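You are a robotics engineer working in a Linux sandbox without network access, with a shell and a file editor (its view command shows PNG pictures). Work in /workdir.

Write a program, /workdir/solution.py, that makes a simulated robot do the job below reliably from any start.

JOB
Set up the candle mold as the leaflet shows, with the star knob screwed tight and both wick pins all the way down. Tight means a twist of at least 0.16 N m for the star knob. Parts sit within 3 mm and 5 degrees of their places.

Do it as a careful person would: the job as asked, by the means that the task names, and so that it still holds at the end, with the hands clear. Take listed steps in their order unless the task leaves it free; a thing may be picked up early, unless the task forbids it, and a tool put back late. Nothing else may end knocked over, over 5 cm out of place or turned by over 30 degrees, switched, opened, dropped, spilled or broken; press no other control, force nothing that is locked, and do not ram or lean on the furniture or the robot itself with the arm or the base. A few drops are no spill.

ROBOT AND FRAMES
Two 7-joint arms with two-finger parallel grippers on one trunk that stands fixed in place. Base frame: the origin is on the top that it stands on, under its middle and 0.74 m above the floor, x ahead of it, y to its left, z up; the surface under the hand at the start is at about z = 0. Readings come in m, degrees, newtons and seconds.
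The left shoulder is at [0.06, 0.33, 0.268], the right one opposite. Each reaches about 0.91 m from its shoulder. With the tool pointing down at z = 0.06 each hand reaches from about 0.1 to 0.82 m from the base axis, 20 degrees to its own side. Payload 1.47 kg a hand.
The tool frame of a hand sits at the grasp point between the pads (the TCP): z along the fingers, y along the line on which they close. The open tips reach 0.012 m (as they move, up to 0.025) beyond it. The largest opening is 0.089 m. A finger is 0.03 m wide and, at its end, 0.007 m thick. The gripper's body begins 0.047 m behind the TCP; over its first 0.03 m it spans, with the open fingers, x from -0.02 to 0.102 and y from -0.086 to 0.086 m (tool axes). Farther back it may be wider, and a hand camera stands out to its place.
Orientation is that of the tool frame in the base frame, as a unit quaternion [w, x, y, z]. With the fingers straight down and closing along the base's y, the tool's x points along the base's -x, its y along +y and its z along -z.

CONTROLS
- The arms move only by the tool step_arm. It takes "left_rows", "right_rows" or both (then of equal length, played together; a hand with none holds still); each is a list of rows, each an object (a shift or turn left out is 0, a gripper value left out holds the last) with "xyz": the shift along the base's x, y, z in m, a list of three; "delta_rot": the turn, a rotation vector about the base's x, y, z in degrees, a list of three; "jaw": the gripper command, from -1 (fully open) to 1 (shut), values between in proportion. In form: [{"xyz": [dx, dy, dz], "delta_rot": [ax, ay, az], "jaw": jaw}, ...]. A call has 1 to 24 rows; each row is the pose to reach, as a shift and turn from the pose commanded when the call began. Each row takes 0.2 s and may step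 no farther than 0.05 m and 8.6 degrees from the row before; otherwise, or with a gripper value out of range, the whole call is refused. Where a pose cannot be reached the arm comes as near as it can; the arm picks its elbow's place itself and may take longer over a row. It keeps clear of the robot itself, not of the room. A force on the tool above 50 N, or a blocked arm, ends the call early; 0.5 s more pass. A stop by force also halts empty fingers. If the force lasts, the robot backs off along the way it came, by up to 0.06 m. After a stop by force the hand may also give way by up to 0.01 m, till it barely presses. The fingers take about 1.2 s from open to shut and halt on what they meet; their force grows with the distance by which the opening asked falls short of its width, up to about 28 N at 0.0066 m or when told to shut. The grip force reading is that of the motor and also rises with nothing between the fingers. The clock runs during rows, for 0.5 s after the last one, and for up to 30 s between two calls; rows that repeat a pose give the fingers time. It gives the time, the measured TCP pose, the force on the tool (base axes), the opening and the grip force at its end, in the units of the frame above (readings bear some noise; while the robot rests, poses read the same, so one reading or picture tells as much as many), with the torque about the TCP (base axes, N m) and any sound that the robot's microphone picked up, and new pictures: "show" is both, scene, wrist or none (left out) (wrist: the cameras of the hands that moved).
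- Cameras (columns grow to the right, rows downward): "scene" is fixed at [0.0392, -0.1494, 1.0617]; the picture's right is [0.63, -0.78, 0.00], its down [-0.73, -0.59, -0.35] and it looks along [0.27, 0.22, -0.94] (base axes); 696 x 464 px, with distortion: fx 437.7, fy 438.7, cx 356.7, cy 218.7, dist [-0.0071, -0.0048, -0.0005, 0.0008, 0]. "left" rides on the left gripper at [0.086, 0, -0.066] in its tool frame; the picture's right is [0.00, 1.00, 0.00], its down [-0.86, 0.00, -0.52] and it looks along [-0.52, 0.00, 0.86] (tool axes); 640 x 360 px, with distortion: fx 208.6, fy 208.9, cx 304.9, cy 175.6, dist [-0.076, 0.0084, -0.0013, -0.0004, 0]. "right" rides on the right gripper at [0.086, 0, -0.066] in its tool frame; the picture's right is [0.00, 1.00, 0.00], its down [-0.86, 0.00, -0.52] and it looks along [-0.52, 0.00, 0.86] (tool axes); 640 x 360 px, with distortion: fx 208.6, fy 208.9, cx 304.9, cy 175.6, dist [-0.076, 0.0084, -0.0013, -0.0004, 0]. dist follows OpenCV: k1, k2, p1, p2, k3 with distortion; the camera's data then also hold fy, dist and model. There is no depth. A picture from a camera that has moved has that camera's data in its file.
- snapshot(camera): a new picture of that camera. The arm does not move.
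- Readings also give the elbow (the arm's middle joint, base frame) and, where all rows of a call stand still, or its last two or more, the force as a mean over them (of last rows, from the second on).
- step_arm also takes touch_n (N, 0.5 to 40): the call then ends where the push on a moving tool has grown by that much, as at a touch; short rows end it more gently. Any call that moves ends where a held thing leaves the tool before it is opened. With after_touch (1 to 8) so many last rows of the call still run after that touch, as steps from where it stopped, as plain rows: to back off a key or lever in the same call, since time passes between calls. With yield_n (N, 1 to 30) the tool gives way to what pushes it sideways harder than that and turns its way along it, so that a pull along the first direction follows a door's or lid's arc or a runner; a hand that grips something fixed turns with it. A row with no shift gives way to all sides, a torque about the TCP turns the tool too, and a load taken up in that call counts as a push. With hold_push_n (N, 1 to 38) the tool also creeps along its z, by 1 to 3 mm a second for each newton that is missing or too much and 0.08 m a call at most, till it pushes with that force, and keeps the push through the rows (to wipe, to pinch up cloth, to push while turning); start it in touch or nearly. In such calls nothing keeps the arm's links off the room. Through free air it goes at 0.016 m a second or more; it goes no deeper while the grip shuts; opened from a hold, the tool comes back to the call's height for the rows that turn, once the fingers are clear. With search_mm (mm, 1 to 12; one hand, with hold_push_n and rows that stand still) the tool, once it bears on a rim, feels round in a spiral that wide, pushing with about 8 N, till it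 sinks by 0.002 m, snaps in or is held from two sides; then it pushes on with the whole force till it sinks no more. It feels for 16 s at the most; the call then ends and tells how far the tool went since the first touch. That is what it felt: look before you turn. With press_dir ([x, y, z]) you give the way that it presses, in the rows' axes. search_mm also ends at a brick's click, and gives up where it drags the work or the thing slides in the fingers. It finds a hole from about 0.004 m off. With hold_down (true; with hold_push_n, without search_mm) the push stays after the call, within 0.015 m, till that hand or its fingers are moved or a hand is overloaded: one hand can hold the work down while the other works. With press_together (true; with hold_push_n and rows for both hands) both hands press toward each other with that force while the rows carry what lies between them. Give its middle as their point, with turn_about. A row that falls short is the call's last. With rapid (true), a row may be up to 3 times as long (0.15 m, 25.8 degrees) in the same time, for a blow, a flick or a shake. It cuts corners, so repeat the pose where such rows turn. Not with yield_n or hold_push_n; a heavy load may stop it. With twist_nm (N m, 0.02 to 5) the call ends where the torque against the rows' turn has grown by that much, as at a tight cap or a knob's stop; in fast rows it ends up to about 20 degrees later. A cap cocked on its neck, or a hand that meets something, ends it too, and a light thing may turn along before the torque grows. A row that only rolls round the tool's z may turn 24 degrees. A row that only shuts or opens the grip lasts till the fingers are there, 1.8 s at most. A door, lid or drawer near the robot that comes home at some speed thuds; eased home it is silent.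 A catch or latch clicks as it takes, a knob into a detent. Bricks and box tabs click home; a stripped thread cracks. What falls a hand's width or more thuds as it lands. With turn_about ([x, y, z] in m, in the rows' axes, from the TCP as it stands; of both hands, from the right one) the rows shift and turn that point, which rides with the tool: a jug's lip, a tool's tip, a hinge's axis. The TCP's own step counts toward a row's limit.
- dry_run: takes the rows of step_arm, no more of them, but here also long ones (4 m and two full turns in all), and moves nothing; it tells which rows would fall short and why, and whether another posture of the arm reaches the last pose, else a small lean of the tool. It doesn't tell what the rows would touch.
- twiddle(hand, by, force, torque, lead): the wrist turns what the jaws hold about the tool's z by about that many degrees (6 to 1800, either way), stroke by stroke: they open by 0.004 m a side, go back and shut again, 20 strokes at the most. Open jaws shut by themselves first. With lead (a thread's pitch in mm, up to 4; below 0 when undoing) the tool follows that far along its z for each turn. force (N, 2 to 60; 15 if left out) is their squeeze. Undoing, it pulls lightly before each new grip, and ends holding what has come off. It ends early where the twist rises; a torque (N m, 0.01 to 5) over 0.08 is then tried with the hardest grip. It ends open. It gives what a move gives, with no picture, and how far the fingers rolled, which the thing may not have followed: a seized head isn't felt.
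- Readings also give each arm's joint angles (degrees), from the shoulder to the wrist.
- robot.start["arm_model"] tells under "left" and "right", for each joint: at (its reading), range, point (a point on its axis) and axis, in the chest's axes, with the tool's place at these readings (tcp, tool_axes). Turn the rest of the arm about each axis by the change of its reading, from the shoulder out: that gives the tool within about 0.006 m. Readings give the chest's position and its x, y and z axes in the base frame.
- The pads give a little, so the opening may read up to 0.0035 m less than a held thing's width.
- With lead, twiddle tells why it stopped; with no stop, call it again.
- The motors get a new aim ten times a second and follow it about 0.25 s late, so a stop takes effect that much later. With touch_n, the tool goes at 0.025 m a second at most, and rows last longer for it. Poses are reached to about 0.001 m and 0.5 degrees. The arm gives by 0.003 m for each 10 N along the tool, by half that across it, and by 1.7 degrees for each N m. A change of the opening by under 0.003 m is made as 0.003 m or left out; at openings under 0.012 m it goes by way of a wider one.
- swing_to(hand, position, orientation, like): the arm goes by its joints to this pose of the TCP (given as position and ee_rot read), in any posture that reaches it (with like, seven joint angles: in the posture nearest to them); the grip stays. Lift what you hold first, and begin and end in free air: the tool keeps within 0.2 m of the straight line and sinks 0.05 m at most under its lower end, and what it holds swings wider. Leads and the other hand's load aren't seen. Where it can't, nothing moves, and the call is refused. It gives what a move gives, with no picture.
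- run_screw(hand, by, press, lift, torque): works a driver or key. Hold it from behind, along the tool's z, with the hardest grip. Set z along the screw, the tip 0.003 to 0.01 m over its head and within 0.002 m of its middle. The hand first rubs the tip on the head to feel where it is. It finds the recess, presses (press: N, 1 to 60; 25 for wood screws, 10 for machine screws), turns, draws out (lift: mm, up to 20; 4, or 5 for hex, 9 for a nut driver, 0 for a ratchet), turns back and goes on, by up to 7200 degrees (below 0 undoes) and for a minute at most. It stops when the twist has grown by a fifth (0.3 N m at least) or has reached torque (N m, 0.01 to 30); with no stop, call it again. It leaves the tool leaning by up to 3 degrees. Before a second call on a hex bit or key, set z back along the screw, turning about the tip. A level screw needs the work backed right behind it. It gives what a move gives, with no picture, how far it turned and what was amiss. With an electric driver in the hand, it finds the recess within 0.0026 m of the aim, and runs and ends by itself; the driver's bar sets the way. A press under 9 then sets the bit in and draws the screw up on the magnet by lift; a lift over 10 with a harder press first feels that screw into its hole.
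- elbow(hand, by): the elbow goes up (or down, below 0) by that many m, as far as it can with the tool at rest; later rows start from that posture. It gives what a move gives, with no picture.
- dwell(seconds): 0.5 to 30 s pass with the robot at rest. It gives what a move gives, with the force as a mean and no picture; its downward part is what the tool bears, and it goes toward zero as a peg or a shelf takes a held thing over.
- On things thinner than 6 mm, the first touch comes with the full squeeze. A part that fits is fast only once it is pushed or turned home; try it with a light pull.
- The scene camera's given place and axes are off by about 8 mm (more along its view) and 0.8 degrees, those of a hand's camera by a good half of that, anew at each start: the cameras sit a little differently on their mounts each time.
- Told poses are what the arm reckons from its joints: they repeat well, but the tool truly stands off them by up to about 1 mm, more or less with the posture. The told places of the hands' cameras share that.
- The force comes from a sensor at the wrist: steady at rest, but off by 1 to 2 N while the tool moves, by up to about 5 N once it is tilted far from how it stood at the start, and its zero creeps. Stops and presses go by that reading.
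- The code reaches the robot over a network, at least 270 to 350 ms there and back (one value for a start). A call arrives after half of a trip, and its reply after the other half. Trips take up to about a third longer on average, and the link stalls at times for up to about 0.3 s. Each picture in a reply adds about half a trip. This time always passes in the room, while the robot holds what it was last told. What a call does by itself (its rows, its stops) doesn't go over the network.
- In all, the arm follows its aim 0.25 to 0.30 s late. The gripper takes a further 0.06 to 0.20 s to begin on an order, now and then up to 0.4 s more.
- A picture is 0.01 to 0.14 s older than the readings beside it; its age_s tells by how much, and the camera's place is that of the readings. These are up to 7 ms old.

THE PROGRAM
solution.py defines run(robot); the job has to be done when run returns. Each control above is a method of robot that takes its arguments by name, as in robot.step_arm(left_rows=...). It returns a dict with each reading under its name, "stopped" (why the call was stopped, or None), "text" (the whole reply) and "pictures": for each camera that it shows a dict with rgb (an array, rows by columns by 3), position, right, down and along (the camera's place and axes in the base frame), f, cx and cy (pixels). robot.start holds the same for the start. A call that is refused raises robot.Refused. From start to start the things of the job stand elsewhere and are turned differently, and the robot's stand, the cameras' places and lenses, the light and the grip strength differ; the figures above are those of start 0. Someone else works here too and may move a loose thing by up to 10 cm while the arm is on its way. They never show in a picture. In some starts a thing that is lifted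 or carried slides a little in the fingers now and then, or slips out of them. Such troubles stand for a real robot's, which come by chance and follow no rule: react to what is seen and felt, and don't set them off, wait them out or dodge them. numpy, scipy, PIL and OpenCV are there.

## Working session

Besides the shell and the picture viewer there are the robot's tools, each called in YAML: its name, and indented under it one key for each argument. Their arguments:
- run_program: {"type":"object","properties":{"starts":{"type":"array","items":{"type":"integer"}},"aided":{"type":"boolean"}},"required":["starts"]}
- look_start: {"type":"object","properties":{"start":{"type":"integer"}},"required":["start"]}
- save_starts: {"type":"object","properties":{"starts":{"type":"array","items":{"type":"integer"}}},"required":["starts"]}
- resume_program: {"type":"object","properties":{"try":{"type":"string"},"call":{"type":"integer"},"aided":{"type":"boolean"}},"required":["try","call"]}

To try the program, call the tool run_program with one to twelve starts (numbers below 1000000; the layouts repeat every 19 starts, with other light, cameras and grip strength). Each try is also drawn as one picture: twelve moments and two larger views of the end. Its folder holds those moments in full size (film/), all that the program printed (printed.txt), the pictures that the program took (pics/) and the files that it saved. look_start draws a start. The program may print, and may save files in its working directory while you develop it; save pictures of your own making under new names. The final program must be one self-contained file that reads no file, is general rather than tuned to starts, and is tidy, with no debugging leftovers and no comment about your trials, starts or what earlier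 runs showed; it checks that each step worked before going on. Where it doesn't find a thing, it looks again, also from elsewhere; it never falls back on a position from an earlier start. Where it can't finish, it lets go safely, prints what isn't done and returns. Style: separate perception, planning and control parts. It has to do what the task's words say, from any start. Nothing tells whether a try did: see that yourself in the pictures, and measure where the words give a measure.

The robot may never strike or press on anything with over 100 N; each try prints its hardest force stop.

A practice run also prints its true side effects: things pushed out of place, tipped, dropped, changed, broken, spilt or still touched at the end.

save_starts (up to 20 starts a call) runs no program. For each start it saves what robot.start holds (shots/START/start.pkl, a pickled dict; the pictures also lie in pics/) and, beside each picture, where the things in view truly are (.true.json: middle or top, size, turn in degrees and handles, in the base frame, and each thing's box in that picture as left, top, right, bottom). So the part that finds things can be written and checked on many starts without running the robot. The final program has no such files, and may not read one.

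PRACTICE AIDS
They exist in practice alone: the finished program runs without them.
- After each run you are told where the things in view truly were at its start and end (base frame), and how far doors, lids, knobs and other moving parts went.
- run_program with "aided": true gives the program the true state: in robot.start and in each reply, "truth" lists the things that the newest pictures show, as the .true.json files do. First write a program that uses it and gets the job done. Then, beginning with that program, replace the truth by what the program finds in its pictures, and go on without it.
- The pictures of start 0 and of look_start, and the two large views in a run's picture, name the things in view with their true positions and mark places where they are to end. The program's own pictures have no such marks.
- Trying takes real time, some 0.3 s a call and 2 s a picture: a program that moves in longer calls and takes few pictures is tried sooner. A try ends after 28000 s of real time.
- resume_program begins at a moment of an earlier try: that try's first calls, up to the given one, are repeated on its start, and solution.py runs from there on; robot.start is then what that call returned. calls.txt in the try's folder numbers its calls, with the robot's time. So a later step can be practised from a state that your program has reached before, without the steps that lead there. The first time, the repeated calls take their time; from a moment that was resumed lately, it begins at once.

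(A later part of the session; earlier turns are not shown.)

```bash
cd /workdir/dev; cat src/30_planning.py src/35_grasps.py
```

```text
# ======================================================================================================
# Planning
# ======================================================================================================

UPPER_ARM = np.array([0.0525, 0.0, 0.293])
FOREARM = np.array([-0.0775, 0.0, 0.3425])
WRIST_TO_TCP = np.array([-0.076, 0.0, 0.247])
TOOL_FLIP = np.diag([-1.0, -1.0, 1.0])
LEAST_ELBOW_BEND = 33.0
FAR = 0.03
ARM_ROOM = box(1.1, 1.3, 0, 0.75, x=0.35)

# Rows of balls that cover the right arm, with the bridges beside its joints; the left arm is its mirror image.
# Each is (the joint that carries it, its ends as seen from the shoulder, elbow or wrist, how many balls, radius).
LINKS = [(1, (0, 0.08, 0), (0, 0.08, 0.13), 3, 0.06), (2, UPPER_ARM / 4, UPPER_ARM, 4, 0.075),
         (3, (0, -0.085, 0), (-0.0775, -0.085, 0.1), 3, 0.062), (3, (-0.039, 0, 0.051), (-0.0775, 0, 0.103), 2, 0.07),
         (4, (0, 0, -0.192), (0, 0, 0), 5, 0.064), (4, (0, -0.078, -0.065), (0, -0.078, 0), 3, 0.053),
         (5, (-0.038, 0, 0), (-0.076, 0, 0), 2, 0.058), (5, (-0.076, 0, 0.038), (-0.076, 0, 0.077), 2, 0.058)]
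LINK_JOINTS, LINK_RADII = (np.repeat([link[i] for link in LINKS], [link[3] for link in LINKS]) for i in (0, 4))


def rot(axis, radians):
    return spin(axis, np.degrees(radians))[..., :3, :3]


def hand_balls(opening):
    """Balls (centres in the tool frame, radii with their safety margins) that cover the hand."""
    pad, tip = opening / 2, tip_reach(opening)
    swing = np.arcsin((pad - 0.009) / 0.055) + np.radians(27)
    pivot = np.array([0, 0.035, -0.091])
    knuckle = pivot + 0.049 * np.array([0, np.sin(swing), np.cos(swing)])
    across = np.linspace(-0.0145, 0.0145, 7)
    finger = [(lattice(across, (pad + 0.0005, pad + 0.0065), (tip - 0.0005, tip - 0.006)), 0.002),
              (lattice(across, (pad + 0.0005, pad + 0.0125), tip - np.array([0.013, 0.021, 0.029])), 0.003),
              (lattice((-0.009, 0, 0.009), (pad + 0.009,), tip - np.array([0.038, 0.048])), 0.012),
              (np.linspace([0, pad + 0.011, tip - 0.046], knuckle, 5), 0.013),
              (np.linspace(knuckle, pivot, 4)[1:3], 0.013)]
    body = [(lattice((-0.008, 0.008), np.linspace(-0.04, 0.04, 7), (-0.059, -0.075)), 0.017),
            (lattice((-0.005, 0.005), np.linspace(-0.03, 0.03, 5), (-0.097,)), 0.027),
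            (lattice((0,), (-0.018, 0, 0.018), (-0.122, -0.145)), 0.041),
            (lattice((-0.045, -0.034), (-0.008, 0.008), (-0.092, -0.106, -0.12)), 0.017),
            (np.linspace([0.035, 0, -0.122], [0.08, 0, -0.092], 6), 0.012),
            (lattice((0.085, 0.101), (-0.007, 0.007), (-0.069, -0.087)), 0.021)]
    groups = finger + [(centres * (1, -1, 1), radius) for centres, radius in finger] + body
    return (np.vstack([centres for centres, _ in groups]),
            np.concatenate([np.full(len(centres), radius) for centres, radius in groups]))


class Arm:
    """Kinematics of one arm; joint angles are in degrees, as the robot reads them."""

    def __init__(self, side, start):
        model = start["arm_model"][side]
        self.side = side
        self.shoulder = np.array(model["point"][0]) + start["chest position"]
        self.signs = np.where(np.arange(7) % 2, 1.0, np.sign(model["axis"][0][2]))
        self.low, self.high = np.array(model["range"]).T + [[6.0], [-6.0]]
        self.low[3] = LEAST_ELBOW_BEND
        self.links = [(joint, np.linspace(first, last, count) * (1, -OUTWARD[side], 1))
                      for joint, first, last, count, _ in LINKS]

    def column(self, radius):
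        """The fixed part of the arm, under its shoulder."""
        return drum(radius, 0, 0.33).at(shift(*self.shoulder[:2]))

    def room_to_roll(self, joints):
        """How far the last joint can still turn the tool clockwise about its z."""
        last = np.asarray(joints)[..., 6]
        return self.high[6] - last if self.signs[6] > 0 else last - self.low[6]

    def _chain(self, joints):
        angles = np.radians(np.asarray(joints) * self.signs)
        turns = list(itertools.accumulate((rot("zy"[i % 2], angles[..., i]) for i in range(7)), np.matmul))
        elbow = self.shoulder + turns[2] @ UPPER_ARM
        wrist = elbow + turns[3] @ FOREARM
        return turns, elbow, wrist, wrist + turns[5] @ WRIST_TO_TCP

    def tool(self, joints):
        turns, _, _, tcp = self._chain(joints)
        pose = np.zeros(tcp.shape[:-1] + (4, 4)) + np.eye(4)
        pose[..., :3, :3], pose[..., :3, 3] = turns[6] @ TOOL_FLIP, tcp
        return pose

    def link_balls(self, joints):
        """Centres of balls (with LINK_RADII) along the upper arm, the forearm and the wrist."""
        turns, elbow, wrist, _ = self._chain(joints)
        origins = [self.shoulder] * 3 + [elbow, wrist, wrist]
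        return np.concatenate([origins[joint][..., None, :] + centres @ np.swapaxes(turns[joint], -1, -2)
                               for joint, centres in self.links], -2)

    def within_limits(self, joints):
        return ((joints > self.low) & (joints < self.high)).all(-1)

    def postures(self, pose):
        """All joint angles, in steps of the last joint, that give this tool pose."""
        last = np.radians(np.arange(-168.0, 169.0, 1.5))
        hand = pose[:3, :3] @ TOOL_FLIP @ rot("z", -last)
        to_wrist = pose[:3, 3] - hand @ WRIST_TO_TCP - self.shoulder
        upper, fore = np.linalg.norm(UPPER_ARM), np.linalg.norm(FOREARM)
        cosine = ((to_wrist ** 2).sum(1) - upper ** 2 - fore ** 2) / (2 * upper * fore)
        bend = (np.arccos(np.clip(cosine, -1, 1)) + np.arctan2(UPPER_ARM[0], UPPER_ARM[2])
                - np.arctan2(FOREARM[0], FOREARM[2]))
        span = UPPER_ARM + rot("y", bend) @ FOREARM
        lean = np.arctan2(span[:, 0], span[:, 2])
        line, hinge = unit(to_wrist), hand[:, :, 1]
        along = (hinge * line).sum(1)
        across = hinge - along[:, None] * line
        swivel = -along / (np.tan(bend - lean) * np.linalg.norm(across, axis=1) + 1e-12)
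        valid = (np.abs(cosine) < 1) & (np.abs(swivel) < 1)
        swivel, across, found = np.clip(swivel, -1, 1)[:, None], unit(across), []
        for turn, flip in itertools.product((1, -1), repeat=2):
            out = swivel * across + turn * np.sqrt(1 - swivel ** 2) * np.cross(line, across)
            arm = np.stack([out, np.cross(line, out), line], -1) @ rot("y", -lean)
            rest = np.swapaxes(arm @ rot("y", bend), 1, 2) @ hand
            angles = [np.arctan2(flip * arm[:, 1, 2], flip * arm[:, 0, 2]),
                      flip * np.arccos(np.clip(arm[:, 2, 2], -1, 1)),
                      np.arctan2(flip * arm[:, 2, 1], -flip * arm[:, 2, 0]), bend,
                      np.arctan2(-rest[:, 0, 1], rest[:, 1, 1]), np.arctan2(-rest[:, 2, 0], rest[:, 2, 2]), last]
            joints = np.degrees(np.stack(angles, 1)) * self.signs
            found.append(joints[valid & self.within_limits(joints)])
        return np.vstack(found)

    def strain(self, joints):
        """How awkward postures are: 0 for an upright elbow and joints far from their ends."""
        room = np.minimum(joints - self.low, self.high - joints)
        return ((joints[..., 2] / 70) ** 2 + (joints[..., 4] / 110) ** 2 + (joints[..., 0] / 200) ** 2
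                + 2.0 * (joints[..., 5] < -5) + (np.maximum(0, 1 - room / 25) ** 2).sum(-1))

    def follow(self, joints, poses):
        """The joint path of least motion along straight lines through poses, or None if there is none."""
        joints = np.array(joints, float)
        path, last = [joints], self.tool(joints)
        for corner in poses:
            for goal in between(last, corner, 0.012, 5.0):
                for _ in range(2):
                    turns, elbow, wrist, tcp = self._chain(joints)
                    axes = np.array([turns[i][:, 2 - i % 2] for i in range(7)]) * self.signs[:, None]
                    pivots = np.array([self.shoulder] * 3 + [elbow, wrist, wrist, tcp])
                    jacobian = np.vstack([np.cross(axes, tcp - pivots).T, axes.T])
                    way, turn = difference(frame(turns[6] @ TOOL_FLIP, tcp), goal)
                    step = np.linalg.lstsq(jacobian, np.r_[way, np.radians(turn)], rcond=None)[0]
                    joints = joints + np.degrees(step)
                if np.abs(joints - path[-1]).max() > 14 or not self.within_limits(joints):
                    return None
                path.append(joints)
            last = corner


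class Space:
    """What one arm has to keep clear of: the table, the things on it and the rest of the robot."""

    def __init__(self, arm, solids, other_arm, other_joints):
        self.arm = arm
        self.solids = solids + MAST + [other_arm.column(0.09)]
        self.column = arm.column(0.09)
        hand, radii = hand_balls(FULL_OPENING)
        self.other = np.vstack([other_arm.link_balls(other_joints), carry(other_arm.tool(other_joints), hand[::3])])
        self.other_radii = np.r_[LINK_RADII + 0.015, radii[::3] + 0.06]

    def gaps(self, centres, radii, solids):
        """For each set of balls, its least gap (up to FAR) to the table, the other arm and each solid."""
        flat, sizes = centres.reshape(-1, 3), np.tile(radii, len(centres))
        low, high = flat.min(0) - radii.max() - FAR, flat.max(0) + radii.max() + FAR
        gaps = np.full((len(solids) + 2, len(flat)), FAR)
        gaps[0] = np.minimum(flat[:, 2] - sizes, FAR)
        near = ((self.other + self.other_radii[:, None] > low) & (self.other - self.other_radii[:, None] < high)).all(1)
        if near.any():
            gaps[1] = np.minimum((cdist(flat, self.other[near]) - self.other_radii[near]).min(1) - sizes, FAR)
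        for row, solid in zip(gaps[2:], solids):
            middle, extent = solid.pose[:3, 3], np.abs(solid.pose[:3, :3]) @ solid.half
            if (middle + extent > low).all() and (middle - extent < high).all():
                close = np.flatnonzero(np.abs(flat[:, 2] - middle[2]) - sizes < extent[2] + FAR)
                row[close] = np.minimum(solid.distance(flat[close]) - sizes[close], FAR)
        return gaps.reshape(len(gaps), len(centres), -1).min(2).T

    def hand_gaps(self, poses, opening):
        centres, radii = hand_balls(opening)
        return self.gaps(carry(np.asarray(poses), centres), radii, self.solids + [self.column])

    def load_gaps(self, poses, load):
        """Gaps of a held part, whose pose is given in the tool frame."""
        points = np.vstack([solid.surface() for solid in load.solids()])
        return self.gaps(carry(np.asarray(poses), points), np.full(len(points), 0.003), self.solids + [self.column])

    def link_gaps(self, path):
        balls, upper, lower = self.arm.link_balls(path), LINK_JOINTS < 3, LINK_JOINTS > 3
        hand, sizes = hand_balls(FULL_OPENING)
        hand = carry(self.arm.tool(path), hand[::5])
        own = np.linalg.norm(hand[:, :, None] - balls[:, None, upper], axis=-1) - sizes[::5, None] - LINK_RADII[upper]
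        return np.min([self.gaps(balls, LINK_RADII, self.solids).min(1), own.min((1, 2)),
                       (self.column.distance(balls[:, lower]) - LINK_RADII[lower]).min(1) + 0.03], 0)

    def path_gaps(self, path, opening, load=None):
        poses = self.arm.tool(path)
        gaps = np.minimum(self.link_gaps(path), self.hand_gaps(poses, opening).min(1))
        return gaps if load is None else np.minimum(gaps, self.load_gaps(poses, load).min(1))


class Route:
    """A search for swings, straight lines in joint space, from one posture to another."""

    def __init__(self, space, start, goal, opening, load, barred):
        self.space, self.arm, self.opening, self.load, self.barred = space, space.arm, opening, load, barred
        self.ends = np.array([start, goal], float)
        self.end_places = self.arm.tool(self.ends)[:, :3, 3]
        self.end_gaps = space.path_gaps(self.ends, opening, load)

    def is_clear(self, start, end):
        """Whether a swing is allowed and free, with more room away from the route's ends than at them."""
        if any(np.allclose((start, end), leg, atol=3) for leg in self.barred):
            return False
        path = np.linspace(start, end, int(np.abs(end - start).max() / 3) + 3)
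        tcp = self.arm.tool(path)[:, :3, 3]
        chord = unit(tcp[-1] - tcp[0])
        along = np.clip((tcp - tcp[0]) @ chord, 0, np.linalg.norm(tcp[-1] - tcp[0]))
        if (np.linalg.norm(tcp - tcp[0] - along[:, None] * chord, axis=1).max() > 0.16
                or tcp[:, 2].min() < min(tcp[0, 2], tcp[-1, 2]) - 0.03):
            return False
        needed = np.minimum((self.end_gaps - 0.002 + 0.1 * cdist(tcp, self.end_places)).min(1), 0.02)
        return bool((self.space.path_gaps(path, self.opening, self.load) >= needed).all())

    def low_stops(self):
        """Postures a little over the ends and the straight line between them, or beside that line."""
        for share, rise, outward in itertools.product((0, 0.25, 0.5, 0.75, 1), (0.025, 0.06), (0.0, 0.08)):
            seed, place = ((1 - share) * start + share * end for start, end in (self.ends, self.end_places))
            place = place + rise * UP + outward * unit(place * (1, 1, 0))
            path = self.arm.follow(seed, [frame(self.arm.tool(seed)[:3, :3], place)])
            if path is not None:
                yield path[-1]

    def high_stops(self):
        """Postures high over each end, and upright ones between the ends."""
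        for seed, rise, inward in itertools.product(self.ends, (0.06, 0.14, 0.24), (0.0, 0.1, 0.2)):
            pose = self.arm.tool(seed)
            home = unit((self.arm.shoulder - pose[:3, 3]) * (1, 1, 0))
            path = self.arm.follow(seed, [moved(pose, rise * UP + inward * home)])
            if path is not None:
                yield path[-1]
        for blend, back in itertools.product(np.linspace(*self.ends, 5), (-10.0, -35.0)):
            joints = np.array([blend[0] + blend[2], back, 0.0, 85.0 - back, 0.0, 95.0, blend[6]])
            if self.arm.within_limits(joints):
                yield joints

    def random_stops(self):
        """The postures along a way that is found by growing a tree from each end; none if the trees don't meet."""
        random, trees = np.random.default_rng(len(self.barred)), [[[end]] for end in self.ends]

        def extend(tree, target):
            trail = min(tree, key=lambda trail: np.linalg.norm(trail[-1] - target))
            while (gap := np.abs(target - trail[-1]).max()) > 0.01:
                joints = trail[-1] + (target - trail[-1]) * min(1, 30 / gap)
                if ARM_ROOM.distance(self.arm.link_balls(joints)).max() > 0 or not self.is_clear(trail[-1], joints):
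                    break
                trail = trail + [joints]
                tree.append(trail)
            return trail

        for turn in range(200):
            aim = self.ends[0] + random.random() * (self.ends[1] - self.ends[0]) + random.normal(0, 20 + turn / 4, 7)
            trail = extend(trees[turn % 2], np.clip(aim, self.arm.low, self.arm.high))
            other = extend(trees[1 - turn % 2], trail[-1])
            if np.allclose(other[-1], trail[-1], atol=0.02):
                return trail[1:] + other[1:-1]
        return []

    def shortest(self, stops):
        """The postures after the start on the shortest free way by these stops, or None."""
        nodes, queue, reached = [*self.ends, *stops], [(0.0, 0, ())], set()
        while queue:
            cost, node, trail = heapq.heappop(queue)
            if node in reached or trail and not self.is_clear(nodes[trail[-1]], nodes[node]):
                continue
            if node == 1:
                return [nodes[i] for i in trail[1:] + (1,)]
            reached.add(node)
            for other in set(range(len(nodes))) - reached:
                step, ahead, behind = (np.abs(nodes[a] - nodes[b]).max()
                                       for a, b in ((node, other), (other, 1), (node, 1)))
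                heapq.heappush(queue, (cost + step + ahead - behind + 50 * (other != 1), other, trail + (node,)))
        return None

    def find(self):
        """The first free way among ever more roundabout ones; a load is kept low if it can be."""
        choices = [list] + [self.low_stops] * bool(self.load) + [self.high_stops, self.random_stops]
        return next(filter(None, (self.shortest(stops()) for stops in choices)), None)


@dataclass(eq=False)
class Grasp:
    """A tool pose in the part's frame, the opening that holds the part, and the opening to come with."""
    pose: np.ndarray
    width: float
    pitch: float
    cost: float

    @property
    def wide(self):
        return min(self.width + 0.018, FULL_OPENING)

    @property
    def in_line(self):
        """Whether a roll of the hand turns the part about its own axis."""
        return angle_between(self.pose[:3, 2], -UP) < 4 and np.linalg.norm(invert(self.pose)[:2, 3]) < 0.003


def pinch(width, spot, pitch, across=0.0, depth=0.0, cost=0.0):
    """A grasp that closes along the y of a frame in the part, coming down its z but for the pitch.

    The frame's origin lies "depth" behind the fingertips and "across" off their middle.
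    """
    pose = spot @ spin("x", 180) @ spin("y", pitch) @ shift(-across, 0, depth - tip_reach(width))
    return Grasp(pose, width, pitch, cost + 0.3 * (pitch < 0))


def usual_grasps(kind):
    """Grasps from about the part's upper side that leave its foot free for the seat."""
    for pitch in range(-60, 61, 10):
        sine, cost = np.sin(np.radians(abs(pitch))), (abs(pitch) / 25) ** 1.5
        corner = -np.sign(pitch) * min(0.008, 0.0004 * abs(pitch))
        dip = (0.015 - abs(corner)) * sine
        if kind == "seal" and abs(pitch) <= 40:
            yield pinch(2 * FLANGE_RADIUS, shift(z=0.003 + dip), pitch, corner, cost=cost)
        elif kind == "tube":
            for grip, more in ((0.030, 0.0), (0.018, 1.0)):
                yield pinch(2 * TUBE_RADIUS, shift(z=TUBE_LENGTH - grip), pitch, corner, cost=cost + more)
        elif kind == "yoke" and abs(pitch) <= 30:
            yield pinch(YOKE[1], shift(z=0.004 + 0.015 * sine), pitch, cost=cost)
        elif kind == "knob":
            spot = shift(z=max(HUB_TOP, 0.003 + 0.015 * sine))
            yield pinch(STAR_FLATS, spot, pitch, cost=cost)
            yield pinch(2 * STAR_RADIUS, spot @ spin("z", 30), pitch, cost=cost + 1)
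        elif kind == "pin":
            yield pinch(2 * HEAD_RADIUS, shift(z=HEAD_BOTTOM + 0.003 + dip), pitch, corner, cost=cost)


# Where else a part can be pinched: (width, frame in the part, least depth between the pads).
PINCHES = {
    "seal": [(2 * FLANGE_RADIUS, shift(z=0.006), 0.001), (2 * PLUG_RADIUS, shift(z=0.013), 0.002)],
    "tube": [(2 * TUBE_RADIUS, shift(z=TUBE_LENGTH - grip), 0.004) for grip in (0.024, 0.012)],
    "yoke": [(YOKE[1], shift(x, 0, z), 0.002) for x, z in ((0.0, 0.012), (-0.055, 0.009), (0.055, 0.009))]
    + [(YOKE[2], shift(0.05, 0, 0.009) @ spin("x", turn), 0.002) for turn in (-90, 90)],
    "knob": [(STAR_FLATS, shift(z=0.017), 0.003)]
    + [(2 * STAR_RADIUS, shift(z=height) @ spin("z", 30), 0.002) for height in (0.017, 0.0135)],
    "pin": [(2 * HEAD_RADIUS, shift(z=0.107), 0.002)]
    + [(2 * SHAFT_RADIUS, shift(z=height), 0.0015) for height in (0.075, 0.05)],
}


def other_grasps(kind, step):
    """Grasps from any side, for parts that lie awkwardly."""
    for (width, spot, depth), pitch, across in itertools.product(PINCHES[kind], range(-180, 180, step),
                                                                 (0.0, -0.009, 0.009)):
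        depth += 0.003 * abs(np.sin(np.radians(pitch))) * (kind != "pin")
        yield pinch(width, spot, pitch, across, depth, 2 + abs(pitch) / 60 + 50 * abs(across) + 100 * abs(spot[0, 3]))


@dataclass
class Visit:
    """A reach to a tool pose: the first posture, the corners of the ways in and out, and the gap under the part."""
    side: str
    joints: np.ndarray
    way_in: list
    way_out: list
    cost: float
    gap: float = 0.0


CLEAR_HEIGHT, BACK_OFF = 0.145, 0.04


def ways_up(arm, pose, first, below):
    """Ways from a tool pose, through a first shift, to where what hangs "below" the TCP is over everything."""
    near = moved(pose, first)
    home = unit((arm.shoulder - pose[:3, 3]) * (1, 1, 0))
    rise = max(CLEAR_HEIGHT + below - near[2, 3], 0.015)
    for inward in (0.0, 0.04, 0.09, 0.15, -0.05):
        yield [near, moved(near, rise * UP + inward * home)]


def hang_of(load):
    return max(0.03, -min(solid.surface()[:, 2].min() for solid in load.solids()))


def plan_visit(space, pose, opening, load, lift, joints_now, taking, roll):
    """Plans the empty way (along the fingers) and the loaded way (upward) to and from a tool pose."""
    arm = space.arm
    postures = arm.postures(pose)
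    if not len(postures):
        return None
    costs = arm.strain(postures) + np.abs(postures - joints_now).max(1) / 300
    costs[(space.link_gaps(postures) < 0) | (arm.room_to_roll(postures) < roll)] = np.inf
    below = hang_of(Thing(load.kind, frame(pose[:3, :3]) @ load.pose))

    def load_passes(path):
        """A part that is taken from right beside something only has to get steadily away from that."""
        tools = arm.tool(path[int(lift / 0.012) + 1:])
        gaps, way = space.load_gaps(tools, load), cdist(tools[:, :3, 3], tools[:1, :3, 3])
        return (gaps > taking * np.minimum(gaps[0] - 0.001 + 0.15 * way, 0)).all()

    def first_free(joints, ways, held):
        for way in ways:
            path = arm.follow(joints, way)
            if path is not None and space.path_gaps(path, opening).min() > 0 and (not held or load_passes(path)):
                return way, path[-1]
        return None

    for _ in range(4):
        best = int(np.argmin(costs))
        if not np.isfinite(costs[best]):
            break
        joints, cost = postures[best], costs[best]
        costs[np.abs(postures - joints).max(1) < 25] = np.inf
        empty = first_free(joints, ways_up(arm, pose, -BACK_OFF * pose[:3, 2], 0.03), False)
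        loaded = empty and first_free(joints, ways_up(arm, pose, lift * UP, below), True)
        if loaded:
            (way_in, begin), (way_out, _) = (empty, loaded) if taking else (loaded, empty)
            return Visit(arm.side, begin, way_in[::-1] + [pose], way_out, float(cost))
    return None


def tool_poses(space, part_poses, grasp):
    """The (cost, tool pose) pairs of a grasp at which the hand is free and maybe in reach, cheapest first."""
    poses = part_poses @ grasp.pose
    wrist = poses[:, :3, 3] - WRIST_TO_TCP[2] * poses[:, :3, 2] - space.arm.shoulder
    poses = poses[(poses[:, 2, 2] < -0.3) & (np.linalg.norm(wrist, axis=1) < 0.72)]
    if not len(poses):
        return []
    gaps = np.minimum(space.hand_gaps(poses, grasp.wide), space.hand_gaps(poses, grasp.width))
    costs = (np.maximum(0, 1 - gaps / 0.015) ** 2).sum(1) + 2 * (1 + poses[:, 2, 2]) + 3 * np.abs(poses[:, 2, 1])
    return [(costs[i], poses[i]) for i in np.argsort(costs) if gaps[i].min() > 0]


def best_visit(space, kind, part_poses, grasp, joints_now, taking, lift, roll=0.0):
    """The best of the first few visits that work with this grasp at any of the part's poses."""
    load, best, tries = Thing(kind, invert(grasp.pose)), None, 0
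    for cost, pose in tool_poses(space, part_poses, grasp):
        if best is not None and (cost + 0.3 > best.cost or tries > 5):
            break
        visit = plan_visit(space, pose, grasp.wide, load, lift, joints_now, taking, roll)
        tries += visit is not None
        if visit is not None and (best is None or visit.cost + cost < best.cost):
            visit.cost += cost
            best = visit
    return best
```

```bash
cd /workdir/dev; cat src/38_planner.py src/40_control.py
```

```text
THREAD_START = 150.0
STOPOVER_COST, HIGHEST_COST = 1.5, 40
OPEN_PLACE = np.array([0.45, -0.2, 0.0])

# An overturned part is let go in one of these attitudes: (least tilt that counts as overturned, attitudes).
RIGHTING = {"seal": (100, list(spin("y", (55, 62)))), "yoke": (60, list(spin("y", (50, 60, 72)))),
            "knob": (100, [spin("y", 88) @ spin("z", 30)])}

# Places from which the left hand looks over the table, and the right one mirrored: (x, y, yaw, pitch).
LOOKOUTS = ((0.32, 0.2, 0, 15), (0.5, 0.0, -90, 15))
MORE_LOOKOUTS = ((0.4, 0.3, 90, 15), (0.55, 0.1, 0, 15), (0.4, 0.1, 160, 10))
LOOKOUT_HEIGHT = 0.38


def downward(x, y, z, yaw, pitch=0.0):
    return shift(x, y, z) @ spin("z", yaw) @ spin("x", 180) @ spin("y", pitch)


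@dataclass
class Goal:
    """Where a part is to be put: into its seat, or down on the mat, turned by up to some angle, to be taken anew."""
    pose: np.ndarray
    on_mold: bool
    free_turn: float = 180.0


@dataclass
class Transfer:
    cost: float
    part: Thing
    grasp: Grasp
    take: Visit
    goal: Goal


class Planner:
    """Chooses arms, grasps and ways for the scene as it is known."""

    def __init__(self, arms, scene, joints_of):
        self.arms, self.scene, self.joints_of = arms, scene, joints_of
        self.unseen = []
        self.setbacks = Counter()
        self.rest = {}
        for side, arm in arms.items():
            postures = arm.postures(downward(0.2, 0.6 * OUTWARD[side], 0.40, 60 * OUTWARD[side]))
            self.rest[side] = postures[arm.strain(postures).argmin()]

    def space(self, side, without=None, other_joints=None):
        """What an arm has to avoid, with the other arm at rest unless its joints are given."""
        solids = [solid for thing in self.scene.things if thing not in (without, self.scene.held)
                  for solid in thing.solids()]
        return Space(self.arms[side], solids + self.unseen, self.arms[OTHER[side]],
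                     self.rest[OTHER[side]] if other_joints is None else other_joints)

    def posture(self, side, pose):
        """The easiest free posture for a tool pose, or None."""
        postures = self.arms[side].postures(pose)
        if len(postures):
            postures = postures[self.space(side).path_gaps(postures, FULL_OPENING) > 0.005]
        return postures[self.arms[side].strain(postures).argmin()] if len(postures) else None

    def high_views(self, side, lookouts):
        for x, y, yaw, pitch in lookouts:
            yield self.posture(side, downward(x, y * OUTWARD[side], LOOKOUT_HEIGHT, yaw * OUTWARD[side], pitch))

    def round_views(self, side, middle):
        """Postures that look at a point on the table from three sides."""
        for turn in bearing(middle - self.arms[side].shoulder) + np.array([-100, 0, 100]):
            postures = (self.posture(side, downward(*middle[:2], z, turn) @ shift(-0.03)) for z in (0.2, 0.27))
            yield from itertools.islice((joints for joints in postures if joints is not None), 1)

    def put(self, side, part, grasp, goal, joints):
        """The visit that puts a held part at its goal, or None.

        The knob has to sit in line with the wrist. If the fingers are in the way, a part may be let go
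        a little over the mat, and a pin a little over its seat.
        """
        screwing = goal.on_mold and part.kind == "knob"
        if screwing and not grasp.in_line:
            return None
        if goal.on_mold:
            poses = goal.pose @ twins_of(part.kind, any_turn=screwing)
        else:
            twins, middle = goal.pose @ twins_of(part.kind, 2), Thing(part.kind, goal.pose).middle
            tools = twins @ grasp.pose
            poses = (shift(*middle) @ spin("z", np.arange(-goal.free_turn, goal.free_turn, 15))
                     @ moved(twins[np.argmin(np.abs(tools[:, 2, 1]) + tools[:, 2, 2])], -middle))
        space, gaps = self.space(side, part), [0.0]
        if part.kind == "pin" or not goal.on_mold:
            gaps += [0.008, 0.016] + [0.03, 0.045] * (part.kind == "seal")
        for gap in gaps:
            lift = 0.01 + (ENTRY_DEPTH[part.kind] - gap) * goal.on_mold
            visit = best_visit(space, part.kind, shift(z=0.003 + gap) @ poses, grasp, joints, False, lift,
                               THREAD_START * screwing)
            if visit:
                return replace(visit, cost=visit.cost + 200 * gap, gap=gap)
        return None

    def takes(self, part, stands_for=None, fineness=1):
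        """The ways of taking a part: (least cost, part, grasp, a function that plans the visit)."""
        on_mold = any(np.linalg.norm((part.middle - mold.middle)[:2]) < 0.08 for mold in self.scene.of_kind("base"))
        lift = ENTRY_DEPTH[part.kind] + 0.01 if on_mold else 0.05 if part.kind == "pin" else 0.02
        poses = part.pose @ twins_of(part.kind, 12 / fineness)
        grasps = [*usual_grasps(part.kind), *other_grasps(part.kind, 15 // fineness)]
        return [(grasp.cost + self.setbacks[part.kind, side, grasp.pitch], stands_for or part, grasp,
                 cache(partial(best_visit, space, part.kind, poses, grasp, self.joints_of(side), True, lift)))
                for side in SIDES for space in [self.space(side, stands_for or part)] for grasp in grasps]

    def transfer(self, takes, goal, limit):
        """The cheapest of the takes, if there is one under the limit, after which the part can be put at the goal."""
        best = None
        for cost, part, grasp, plan in sorted(takes, key=lambda take: take[0]):
            if cost + 1.5 > limit:
                break
            take = not (goal.on_mold and part.kind == "knob" and not grasp.in_line) and plan()
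            put = take and cost + take.cost + 0.5 < limit and self.put(take.side, part, grasp, goal, take.joints)
            if put and cost + take.cost + put.cost < limit:
                best = Transfer(cost + take.cost + put.cost, part, grasp, take, goal)
                limit = best.cost
        return best

    def stopovers(self, part, near, attitude=np.eye(4)):
        """Goals on bare mat, apart from everything and from each other, nearest to a point first.

        A tube, knob or pin that is not upright there has its top toward the robot.
        """
        spots, lying = self.scene.bare_spots, Thing(part.kind, frame(attitude[:3, :3]))
        foot = np.r_[lying.middle[:2], lying.points()[:, 2].min()]
        for solid in self.scene.solids(part):
            spots = spots[solid.distance(spots + 0.005 * UP) > 0.05 + part.size / 2]
        while len(spots):
            spot = spots[np.linalg.norm(spots - near, axis=1).argmin()]
            spots = spots[np.linalg.norm(spots - spot, axis=1) > 0.07]
            pose = shift(*spot) @ spin("z", bearing(-spot) - bearing(attitude[:3, 2])) @ moved(lying.pose, -foot)
            yield Goal(pose, False, 180 if lying.tilt < 5 or part.kind in ("seal", "yoke") else 45)

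    def by_stopover(self, part, takes, seat, limit):
        """The cheapest transfer that stands the part where it is easily fitted from; its cost includes that."""
        best = None
        for near in ((part.middle + seat.pose[:3, 3]) / 2, OPEN_PLACE):
            for stop in itertools.islice(self.stopovers(part, near), 4):
                second = self.transfer(self.takes(Thing(part.kind, stop.pose), part), seat, min(limit - 3, 7))
                first = second and self.transfer(takes, stop, limit - second.cost - STOPOVER_COST)
                if first:
                    best = replace(first, cost=first.cost + second.cost + STOPOVER_COST)
                    limit = best.cost - 1
        return best

    def to_open_place(self, part, takes):
        """A transfer that turns an overturned part a good way back, or else just brings it to an open place.

        The knob is laid on its side. A seal or the yoke is leant on its edge, so that it tips upright.
        """
        overturned, turned = RIGHTING.get(part.kind, (180, []))
        for attitude in turned * (part.tilt > overturned) + [part.pose]:
            stops = (stop for stop in self.stopovers(part, OPEN_PLACE, attitude)
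                     if np.linalg.norm(stop.pose[:2, 3] - part.pose[:2, 3]) > 0.06)
            for stop in itertools.islice(stops, 5):
                if transfer := self.transfer(takes, stop, HIGHEST_COST):
                    return transfer
        return None

    def fetch(self, parts, seat):
        """A transfer of one of the parts into the seat, or to a place from which that is easier."""
        for fineness in (1, 3):
            takes = {part: self.takes(part, fineness=fineness) for part in parts}
            best = self.transfer(sum(takes.values(), []), seat, HIGHEST_COST)
            for part in parts:
                if part.kind != "pin" and (best is None or best.cost > 8):
                    best = self.by_stopover(part, takes[part], seat, best.cost if best else HIGHEST_COST) or best
            for part in parts:
                best = best or self.to_open_place(part, takes[part])
            if best:
                return best
        raise Stuck(f"no way was found to take the {parts[0].kind}")


# ======================================================================================================
# Control
# ======================================================================================================

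def jaw_for(opening):
    return float(np.clip(1 - 2 * opening / FULL_OPENING, -1, 1))


class Hands:
    """Moves the arms and keeps their newest readings."""

    def __init__(self, robot):
        self.robot = robot
        self.state = robot.start
        self.aims = {}

    def ask(self, control, **arguments):
        try:
            return getattr(self.robot, control)(**arguments)
        except self.robot.Refused as refusal:
            raise Barred(f"{control} was refused: {refusal}") from None

    def act(self, control, **arguments):
        """Calls a control that moves; returns why it was stopped, or None."""
        self.state, self.aims = self.ask(control, **arguments), {}
        return self.state["stopped"]

    def picture(self, side):
        return self.ask("snapshot", camera=side)["pictures"][side]

    def pose(self, side):
        w, x, y, z = self.state[side + "_ee_rot"]
        return frame(Rotation.from_quat([x, y, z, w]).as_matrix(), self.state[side + "_position"])

    def is_at(self, side, pose, distance, angle):
        way, turn = difference(self.pose(side), pose)
        return np.linalg.norm(way) < distance and np.linalg.norm(turn) < angle

    def aim(self, side):
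        """The pose from which rows count: the one last commanded or, where that is not known, the measured one."""
        known = side in self.aims and self.is_at(side, self.aims[side], 0.002, 1.5)
        return self.aims[side] if known else self.pose(side)

    def joints(self, side):
        return np.array(self.state[side + "_joint angles"], float)

    def opening(self, side):
        return self.state[side + "_opening"]

    def holds(self, side, width):
        """Whether the shut fingers have something of about this width between them."""
        return 0.75 * width < self.opening(side) < width + 0.005

    def height(self, side):
        return self.state[side + "_position"][2]

    def load(self, side):
        """The force that pulls the hand down."""
        return -self.state[side + "_contact_force"][2]

    def swing(self, arm, joints):
        pose = arm.tool(joints)
        x, y, z, w = Rotation.from_matrix(pose[:3, :3]).as_quat().tolist()
        if stopped := self.act("swing_to", hand=arm.side, position=pose[:3, 3].tolist(), orientation=[w, x, y, z],
                               like=joints.tolist()):
            raise Trouble(f"the {arm.side} arm was stopped on its way: {stopped}")
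        self.aims[arm.side] = pose

    def play(self, side, poses, **options):
        """Plays one row for each pose; returns why it was stopped, or None."""
        start = self.aim(side)
        rows = [{"xyz": way.tolist(), "delta_rot": turn.tolist()}
                for way, turn in (difference(start, pose) for pose in poses)]
        stopped = self.act("step_arm", **{side + "_rows": rows}, **options)
        if not stopped and "hold_push_n" not in options:
            self.aims[side] = poses[-1]
        return stopped

    def move(self, side, corners, step=0.04, **options):
        """Goes along straight lines through the corners."""
        corners = [self.aim(side)] + corners
        for stretch in range(13):
            poses = [pose for a, b in zip(corners, corners[1:])
                     for pose in between(a, b, min(step * 1.3 ** stretch, 0.048), 8.0)]
            if len(poses) <= 24:
                break
        return self.play(side, poses, **options)

    def go(self, side, corners, **options):
        """The same through free air, where any stop or shortfall is trouble."""
        stopped = self.move(side, corners, **options)
        if stopped or not self.is_at(side, corners[-1], 0.006, 4):
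            raise Trouble(f"the {side} hand did not arrive: {stopped or 'it fell short'}")

    def lift(self, side, by, **options):
        return self.move(side, [moved(self.aim(side), by * UP)], **options)

    def sink(self, side, depth, pace):
        """Goes straight down, at this pace (m a row), till the hand touches something."""
        return self.lift(side, -depth, step=pace, touch_n=3)

    def press(self, side, newtons):
        self.play(side, [self.aim(side)] * 3, hold_push_n=newtons, press_dir=[0, 0, -1])

    def roll(self, side, degrees, pace, **options):
        """Turns the hand about its fingers' line, clockwise as the hand sees it."""
        turns = np.linspace(0, degrees, int(np.ceil(abs(degrees) / pace)) + 1)[1:]
        rows = [{"delta_rot": (turn * self.pose(side)[:3, 2]).tolist()} for turn in turns]
        return self.act("step_arm", **{side + "_rows": rows}, **options)

    def grip(self, side, opening):
        """Drives the fingers to an opening; returns the one that they reach."""
        if abs(self.opening(side) - opening) > 0.003:
            aims = self.aims
            self.act("step_arm", **{side + "_rows": [{"jaw": jaw_for(opening)}]})
            self.aims = aims
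        return self.opening(side)

    def lower(self, side, height):
        """Feels its way down toward a height of the hand; returns by how much it stays above that."""
        for _ in range(4):
            start = self.height(side)
            long_way = [(start - 0.008, 0.001), (height + 0.008, 0.004)] if start - height > 0.03 else []
            for goal, pace in long_way + [(height - 0.002, 0.001)]:
                if self.height(side) > goal and self.sink(side, self.height(side) - goal, pace):
                    break
            touch = self.height(side)
            self.press(side, 5)
            if self.height(side) - height < 0.002 or touch - self.height(side) < 0.001:
                break
        return self.height(side) - height

    def start_thread(self, arm):
        """Turns the held knob onto the post under a light push; returns whether it then stands a light pull."""
        side = arm.side
        turn = min(float(arm.room_to_roll(self.joints(side))), 200.0)
        self.roll(side, turn, 12, hold_push_n=4, twist_nm=0.12)
        height = self.height(side)
        for _ in range(8):
            self.lift(side, 0.0008)
            if self.load(side) > 2.0:
                return True
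            if self.height(side) > height + 0.002:
                break
        self.lift(side, 0.005)
        self.roll(side, -turn, 20)
        return False

    def screw_down(self, arm):
        """Screws the knob down; it is tight if, firmly gripped, it stops a slow turn at the full twist."""
        side = arm.side
        for _ in range(6):
            if self.act("twiddle", hand=side, by=1800, lead=THREAD_PITCH_MM, torque=TIGHT_TWIST):
                if arm.room_to_roll(self.joints(side)) < 30:
                    self.roll(side, -60, 20)
                gripped = abs(self.grip(side, 0) - STAR_FLATS) < 0.006
                stopped = self.roll(side, 24, 1, hold_push_n=8, twist_nm=TIGHT_TWIST)
                if gripped and "torque" in (stopped or ""):
                    return True
        return False
```

```bash
cd /workdir/dev; cat src/50_job.py
```

```text
# ======================================================================================================
# The job
# ======================================================================================================

STEPS = [("seal", -1), ("seal", 1), ("tube", -1), ("tube", 1), ("yoke", 0), ("knob", 0), ("pin", -1), ("pin", 1)]
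TRIES_A_STEP = 20
PECKS = 0.0012 * np.array([(0, 0), (1, 0), (-1, 0), (0, 1), (0, -1), (2, 0), (-2, 0),
                           (1.2, 1.2), (-1.2, 1.2), (1.2, -1.2), (-1.2, -1.2)])
PIN_SLIDE = 0.025


@dataclass
class Hold:
    """A part in a hand: how it was taken, where it sits in the tool frame, and how often fitting it has failed."""
    side: str
    transfer: Transfer
    place: np.ndarray
    failures: int = 0


class Job:
    def __init__(self, robot):
        self.hands = Hands(robot)
        self.arms = {side: Arm(side, robot.start) for side in SIDES}
        self.scene = Scene([arm.column(0.065) for arm in self.arms.values()])
        self.planner = Planner(self.arms, self.scene, self.hands.joints)
        self.mounts = {side: Mount(carry(invert(self.hands.pose(side)), robot.start["pictures"][side]["position"]))
                       for side in SIDES}
        self.side = SIDES[0]
        self.hold = None
        self.way_back = []
        self.trying = None
        self.knob_tight = False

    # ---- Getting about and looking

    @property
    def mold(self):
        if not self.scene.of_kind("base"):
            raise Moved("the base is not where it was")
        return self.scene.of_kind("base")[0]

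    def swing_to(self, side, goal):
        hands, barred = self.hands, []
        load = Thing(self.scene.held.kind, self.hold.place) if self.hold and self.hold.side == side else None
        while np.abs(hands.joints(side) - goal).max() > 2:
            space = self.planner.space(side, other_joints=hands.joints(OTHER[side]))
            path = len(barred) < 5 and Route(space, hands.joints(side), goal, hands.opening(side), load, barred).find()
            if not path:
                raise Barred(f"no free way was found for the {side} arm")
            try:
                for joints in path:
                    leg = (hands.joints(side), joints)
                    hands.swing(self.arms[side], joints)
                return
            except Barred:
                barred.append(leg)

    def park(self, side):
        if not self.hands.is_at(side, self.arms[side].tool(self.planner.rest[side]), 0.02, 20):
            self.swing_to(side, self.planner.rest[side])

    def travel(self, side, joints):
        self.park(OTHER[side])
        self.side = side
        self.swing_to(side, joints)

    def view(self, side):
        if self.hold:
            self.scene.held.pose = self.hands.pose(self.hold.side) @ self.hold.place
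        return View(self.hands.picture(side), self.mounts[side], self.hands.pose(side), self.hands.opening(side))

    def views_from(self, side, postures):
        """Takes a picture from each posture that the arm can get to."""
        for joints in postures:
            if joints is not None:
                try:
                    self.travel(side, joints)
                except Trouble as trouble:
                    print(f"A view is left out: {trouble}.")
                else:
                    yield self.view(side)

    def look_over_table(self):
        """Finds the table, the leaflet, the base and some marks roughly, from high up; returns the views."""
        scene, views = self.scene, []
        self.planner.unseen = [box(0.8, 1.4, 0, 0.28, x=0.65)]
        for side in SIDES:
            self.hands.lift(side, max(LOOKOUT_HEIGHT - self.hands.height(side), 0))
        for lookouts in (LOOKOUTS, MORE_LOOKOUTS):
            scene.things = []
            for side in SIDES[::-1]:
                views += self.views_from(side, self.planner.high_views(side, lookouts))
            scene.map_table(views)
            scene.discover(views, views, ("leaflet", "base", "board", "seal", "yoke"))
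            if not scene.missing("leaflet") and not scene.missing("base"):
                return views
        raise Stuck("the leaflet or the base was not found")

    def survey(self):
        """Learns how each camera sits by looking at the base from three sides, and then finds all things."""
        scene, planner = self.scene, self.planner
        overviews = self.look_over_table()
        planner.unseen = [box(0.9, 1.4, 0, 0.135, x=0.6)]
        views = list(overviews)
        for side in SIDES:
            close = list(self.views_from(side, planner.round_views(side, self.mold.middle)))
            mount = self.mounts[side]
            mount.pose, mount.doubt = frame(), MOUNT_DOUBT
            far = [view for view in overviews if view.mount is mount]
            if len(close) < 2 or not scene.calibrate(mount, far + close):
                raise Moved("the views of the base do not agree")
            views += close
        scene.start_anew(overviews, views)
        planner.unseen = []

    def search(self, needed):
        """Looks for whatever is missing, from one place after another, till the needed kinds are all found."""
        views = [self.view(self.side)]
        more = (view for side in (self.side, OTHER[self.side])
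                for view in self.views_from(side, self.planner.high_views(side, LOOKOUTS + MORE_LOOKOUTS)))
        while views[-1] is not None:
            self.scene.discover(views[-2:], views, [kind for kind in KIT if self.scene.missing(kind)])
            if not any(self.scene.missing(kind) for kind in needed):
                return
            views.append(next(more, None))

    def look_at(self, target, earlier=()):
        """Measures the target, its neighbours and what the hand holds; ends the try if any has moved."""
        view = self.view(self.side)
        if self.hold:
            self.check_hold(view)
        if self.scene.update([*earlier, view], target.middle, target) > 0.007:
            raise Moved(f"things at the {target.kind} are not as they were")
        return view

    # ---- Taking and letting go

    def slipped(self):
        return self.hold is not None and not self.hands.holds(self.hold.side, self.hold.transfer.grasp.width)

    def check_hold(self, view):
        if self.slipped():
            raise Moved(f"the {self.scene.held.kind} slipped out")
        tool = self.hands.pose(self.hold.side)
        if not self.scene.measure_held(view, tool, self.hands.opening(self.hold.side)):
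            print(f"The {self.scene.held.kind} does not show well in the hand.")
        self.hold.place = invert(tool) @ self.scene.held.pose

    def take(self, transfer):
        part, grasp, visit = transfer.part, transfer.grasp, transfer.take
        side, (above, near, at) = visit.side, visit.way_in
        planned = at @ invert(grasp.pose)
        self.hands.grip(side, grasp.wide)
        self.travel(side, visit.joints)
        first = self.look_at(part)
        self.way_back = [above]
        self.hands.go(side, [near])
        self.look_at(part, [first])
        change = nearest_twin(part.kind, part.pose, planned) @ invert(planned)
        self.way_back = [change @ near, above]
        self.hands.go(side, [change @ near, change @ at], step=0.008, touch_n=5)
        tool = self.hands.pose(side)
        self.hands.grip(side, 0)
        if not self.hands.holds(side, grasp.width):
            self.hands.grip(side, grasp.wide)
            raise Trouble(f"the fingers did not close on the {part.kind} as planned")
        self.hold, self.scene.held = Hold(side, transfer, invert(tool) @ change @ planned), part
        self.way_back = [moved(corner, (change @ at - at)[:3, 3]) for corner in visit.way_out]
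        self.back_away()
        self.check_hold(self.view(side))

    def back_away(self):
        """Draws the hand back into free air, also after a part has slipped out on that way."""
        corners, self.way_back = self.way_back, []
        if corners and self.hands.move(self.side, corners) and self.slipped():
            self.hands.move(self.side, corners[-1:])

    def let_go(self, visit):
        """Opens the fingers and draws them back; returns the part."""
        side, part = self.side, self.scene.held
        part.pose = self.hands.pose(side) @ self.hold.place
        self.hands.grip(side, self.hold.transfer.grasp.wide)
        self.hold = self.scene.held = None
        self.way_back = [visit.way_out[-1]]
        self.hands.move(side, [self.hands.aim(side) @ shift(z=-BACK_OFF)], step=0.02)
        return part

    def plan_put(self, goal):
        hold = self.hold
        grasp = replace(hold.transfer.grasp, pose=invert(hold.place))
        return self.planner.put(hold.side, self.scene.held, grasp, goal, self.hands.joints(hold.side))

    def set_down(self):
        """Puts the held part on bare mat: where that was planned, or else nearby, upright or as it is held."""
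        side, part, planned = self.hold.side, self.scene.held, self.hold.transfer.goal
        nearby = [itertools.islice(self.planner.stopovers(part, part.middle, attitude), 10)
                  for attitude in (frame(), part.pose)]
        goals = itertools.chain([] if planned.on_mold else [planned], *nearby)
        visit = next(filter(None, map(self.plan_put, goals)), None)
        if visit is None:
            raise Trouble(f"no place was found to set the {part.kind} down")
        pose = visit.way_in[-1] @ self.hold.place
        self.travel(side, visit.joints)
        view = self.view(side)
        self.check_hold(view)
        if self.scene.update([view], pose[:3, 3]) > 0.007:
            raise Moved("things near the bare mat are not as they were")
        self.way_back = [visit.way_in[0]]
        self.hands.go(side, [moved(pose, 0.005 * UP) @ invert(self.hold.place)])
        self.hands.sink(side, 0.006 if visit.gap else 0.012, 0.001)
        self.let_go(visit)
        part.pose = nearest_twin(part.kind, moved(part.pose, -part.points()[:, 2].min() * UP), frame())
        if part.tilt < 5:
            self.scene.update([self.view(side)], part.middle, part)
        else:  # It comes to rest in its own way, and is looked for afresh.
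            self.scene.lose(part)
        self.back_away()

    # ---- Fitting

    def sight(self, step, like):
        """Measures the seat and the held part; returns the tool pose, turned like another, that seats the part."""
        (kind, end), view = step, self.look_at(self.mold)
        seat, tool = self.mold.pose @ seat_of(kind, end), self.hands.pose(self.side)
        if kind == "pin":
            seat = self.scene.pin_seat(self.mold, end, view)
            self.hold.place = invert(tool) @ swivel_to_tip(view, self.scene.held.pose, tool[:3, 1])
        return nearest_twin(kind, seat, like, any_turn=kind == "knob") @ invert(self.hold.place)

    def insert(self, step, visit):
        """Lowers the held part into its seat; where it lands on a rim, it tries again a little to the side.

        A pin that binds on the last stretch is left to slide the rest of the way.
        """
        side, kind, hands = self.side, step[0], self.hands
        entry, like = ENTRY_DEPTH[kind], visit.way_in[-1] @ self.hold.place
        hover, play = (entry + 0.025, PIN_SLIDE - visit.gap) if kind == "pin" else (entry + 0.01, 0.003)
        tool = self.sight(step, like)
        for peck in PECKS:
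            self.way_back = [moved(tool, hover * UP), visit.way_in[0]]
            hands.go(side, self.way_back[:1], step=0.015)
            tool = self.sight(step, like)
            ahead = unit(tool[:3, 0] * (1, 1, 0))
            tool = moved(tool, peck[0] * ahead + peck[1] * np.cross(UP, ahead))
            hands.go(side, [moved(tool, (entry + 0.003) * UP)], step=0.008)
            if kind == "knob":
                hands.lower(side, tool[2, 3] + entry)
                if hands.start_thread(self.arms[side]):
                    self.knob_tight = hands.screw_down(self.arms[side])
                    return
            elif hands.lower(side, tool[2, 3] + visit.gap) < play:
                return
        raise Trouble(f"the {kind} does not go in")

    def deliver(self, step):
        """Puts the held part into its seat and checks that it sits there; sets it down if it is held unsuitably."""
        kind, end = step
        suits = self.scene.held.kind == kind and self.hold.failures < (3 if kind == "pin" else 1)
        visit = suits and self.plan_put(Goal(self.mold.pose @ seat_of(kind, end), True))
        if not visit:
            self.set_down()
            return
        self.travel(self.hold.side, visit.joints)
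        self.insert(step, visit)
        part = self.let_go(visit)
        if not self.scene.seat(part, end, self.view(self.side)):
            self.knob_tight &= kind != "knob"
            raise Trouble(f"the {kind} does not sit in its place")
        self.back_away()

    # ---- The order of things

    def steps_left(self):
        fitted = [part for mold in self.scene.of_kind("base") for part in mold.fitted] or self.scene.last_fitted
        done = {(part.kind, round(part.pose[0, 3] / CAVITY_X)) for part in fitted}
        return [step for step in STEPS if step not in done]

    def work_on(self, step):
        if not self.scene.calibrated:
            self.survey()
        if any(self.scene.missing(kind) for kind in KIT):
            self.search(("base", step[0]))
        if not self.hold:
            parts = self.scene.of_kind(step[0])
            if not parts:
                raise Stuck(f"no {step[0]} was found")
            transfer = self.planner.fetch(parts, Goal(self.mold.pose @ seat_of(*step), True))
            self.trying = (step[0], transfer.take.side, transfer.grasp.pitch)
            self.take(transfer)
        self.deliver(step)

    def recover(self, trouble, kind):
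        """Backs away, and makes sure that the next try rests on a new look or takes another way."""
        self.back_away()
        if self.slipped():
            self.hands.grip(self.hold.side, self.hold.transfer.grasp.wide)
            self.scene.lose(self.scene.held)
            self.hold = self.scene.held = None
        elif isinstance(trouble, Stuck):
            for part in self.scene.of_kind(kind):
                self.scene.lose(part)
        elif not isinstance(trouble, Moved):
            self.planner.setbacks[self.trying] += 3
            if self.hold:
                self.hold.failures += 1

    def assemble(self):
        tries = Counter()
        while self.steps_left() and tries[self.steps_left()[0]] < TRIES_A_STEP:
            step, self.trying = self.steps_left()[0], None
            tries[step] += 1
            try:
                self.work_on(step)
            except Trouble as trouble:
                print(f"At the {step[0]}: {trouble}.")
                tries[step] += 4 * isinstance(trouble, Stuck)
                self.recover(trouble, step[0])

    def finish(self):
        """Sets down what is still held, takes the hands away and tells how the job stands."""
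        for _ in range(3):
            try:
                if self.hold:
                    self.set_down()
                self.park(self.side)
                break
            except Trouble as trouble:
                print(f"While clearing away: {trouble}.")
                self.recover(trouble, None)
        left = [f"a {kind} is not fitted" for kind, _ in self.steps_left()]
        left += ["the knob is not tight"] * (not self.knob_tight)
        print("Not done: " + ", ".join(left) + "." if left else "The mold is set up.")


def run(robot):
    job = Job(robot)
    job.assemble()
    job.finish()
```

```bash
cd /workdir/dev; export OMP_NUM_THREADS=1; (timeout 560 python3 mock1.py 7 6 > /tmp/m_a.txt 2>&1 &  timeout 560 python3 mock1.py 8 5 > /tmp/m_b.txt 2>&1; wait); tail -n 30 /tmp/m_a.txt /tmp/m_b.txt
```

```text
==> /tmp/m_a.txt <==
== 7
   !! collision move left -12.9 mm at t=85
   !! collision move left -4.6 mm at t=222
The mold is set up.
   se:r10(5) se:l30(8) tu:l0(2) tu:r10(1) yo:r0(3) kn:l0(1) pi:r0(1) pi:r0(1) | se0.4 se0.8 tu0.3 tu0.3 yo0.1 kn0.0 pi0.8 pi0.8 | seated 8 sim 468 pics 58 cpu 109
== 6
The mold is set up.
   se:l0(2) se:r0(3) tu:l0(1) tu:l20(2) yo:l0(2) kn:l10(4)* kn:r0(1) pi:r0(1) pi:l0(1) | se0.3 se0.4 tu0.4 tu0.2 yo0.1 kn0.3 pi0.8 pi0.8 | seated 8 sim 499 pics 63 cpu 44

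==> /tmp/m_b.txt <==
== 8
The mold is set up.
   se:l0(3) se:l30(9) tu:r10(1) tu:r-30(6) yo:r0(3) kn:l0(1) pi:l0(1) pi:r0(1) | se0.3 se0.7 tu0.3 tu0.3 yo0.1 kn0.1 pi0.3 pi0.9 | seated 8 sim 480 pics 58 cpu 197
== 5
The mold is set up.
   se:r0(2) se:l10(2) tu:l0(1) tu:l20(1) yo:r10(4) kn:l0(1) pi:l0(1) pi:l0(1) | se0.5 se0.5 tu0.2 tu0.4 yo0.1 kn0.1 pi0.5 pi0.6 | seated 8 sim 455 pics 58 cpu 38
```

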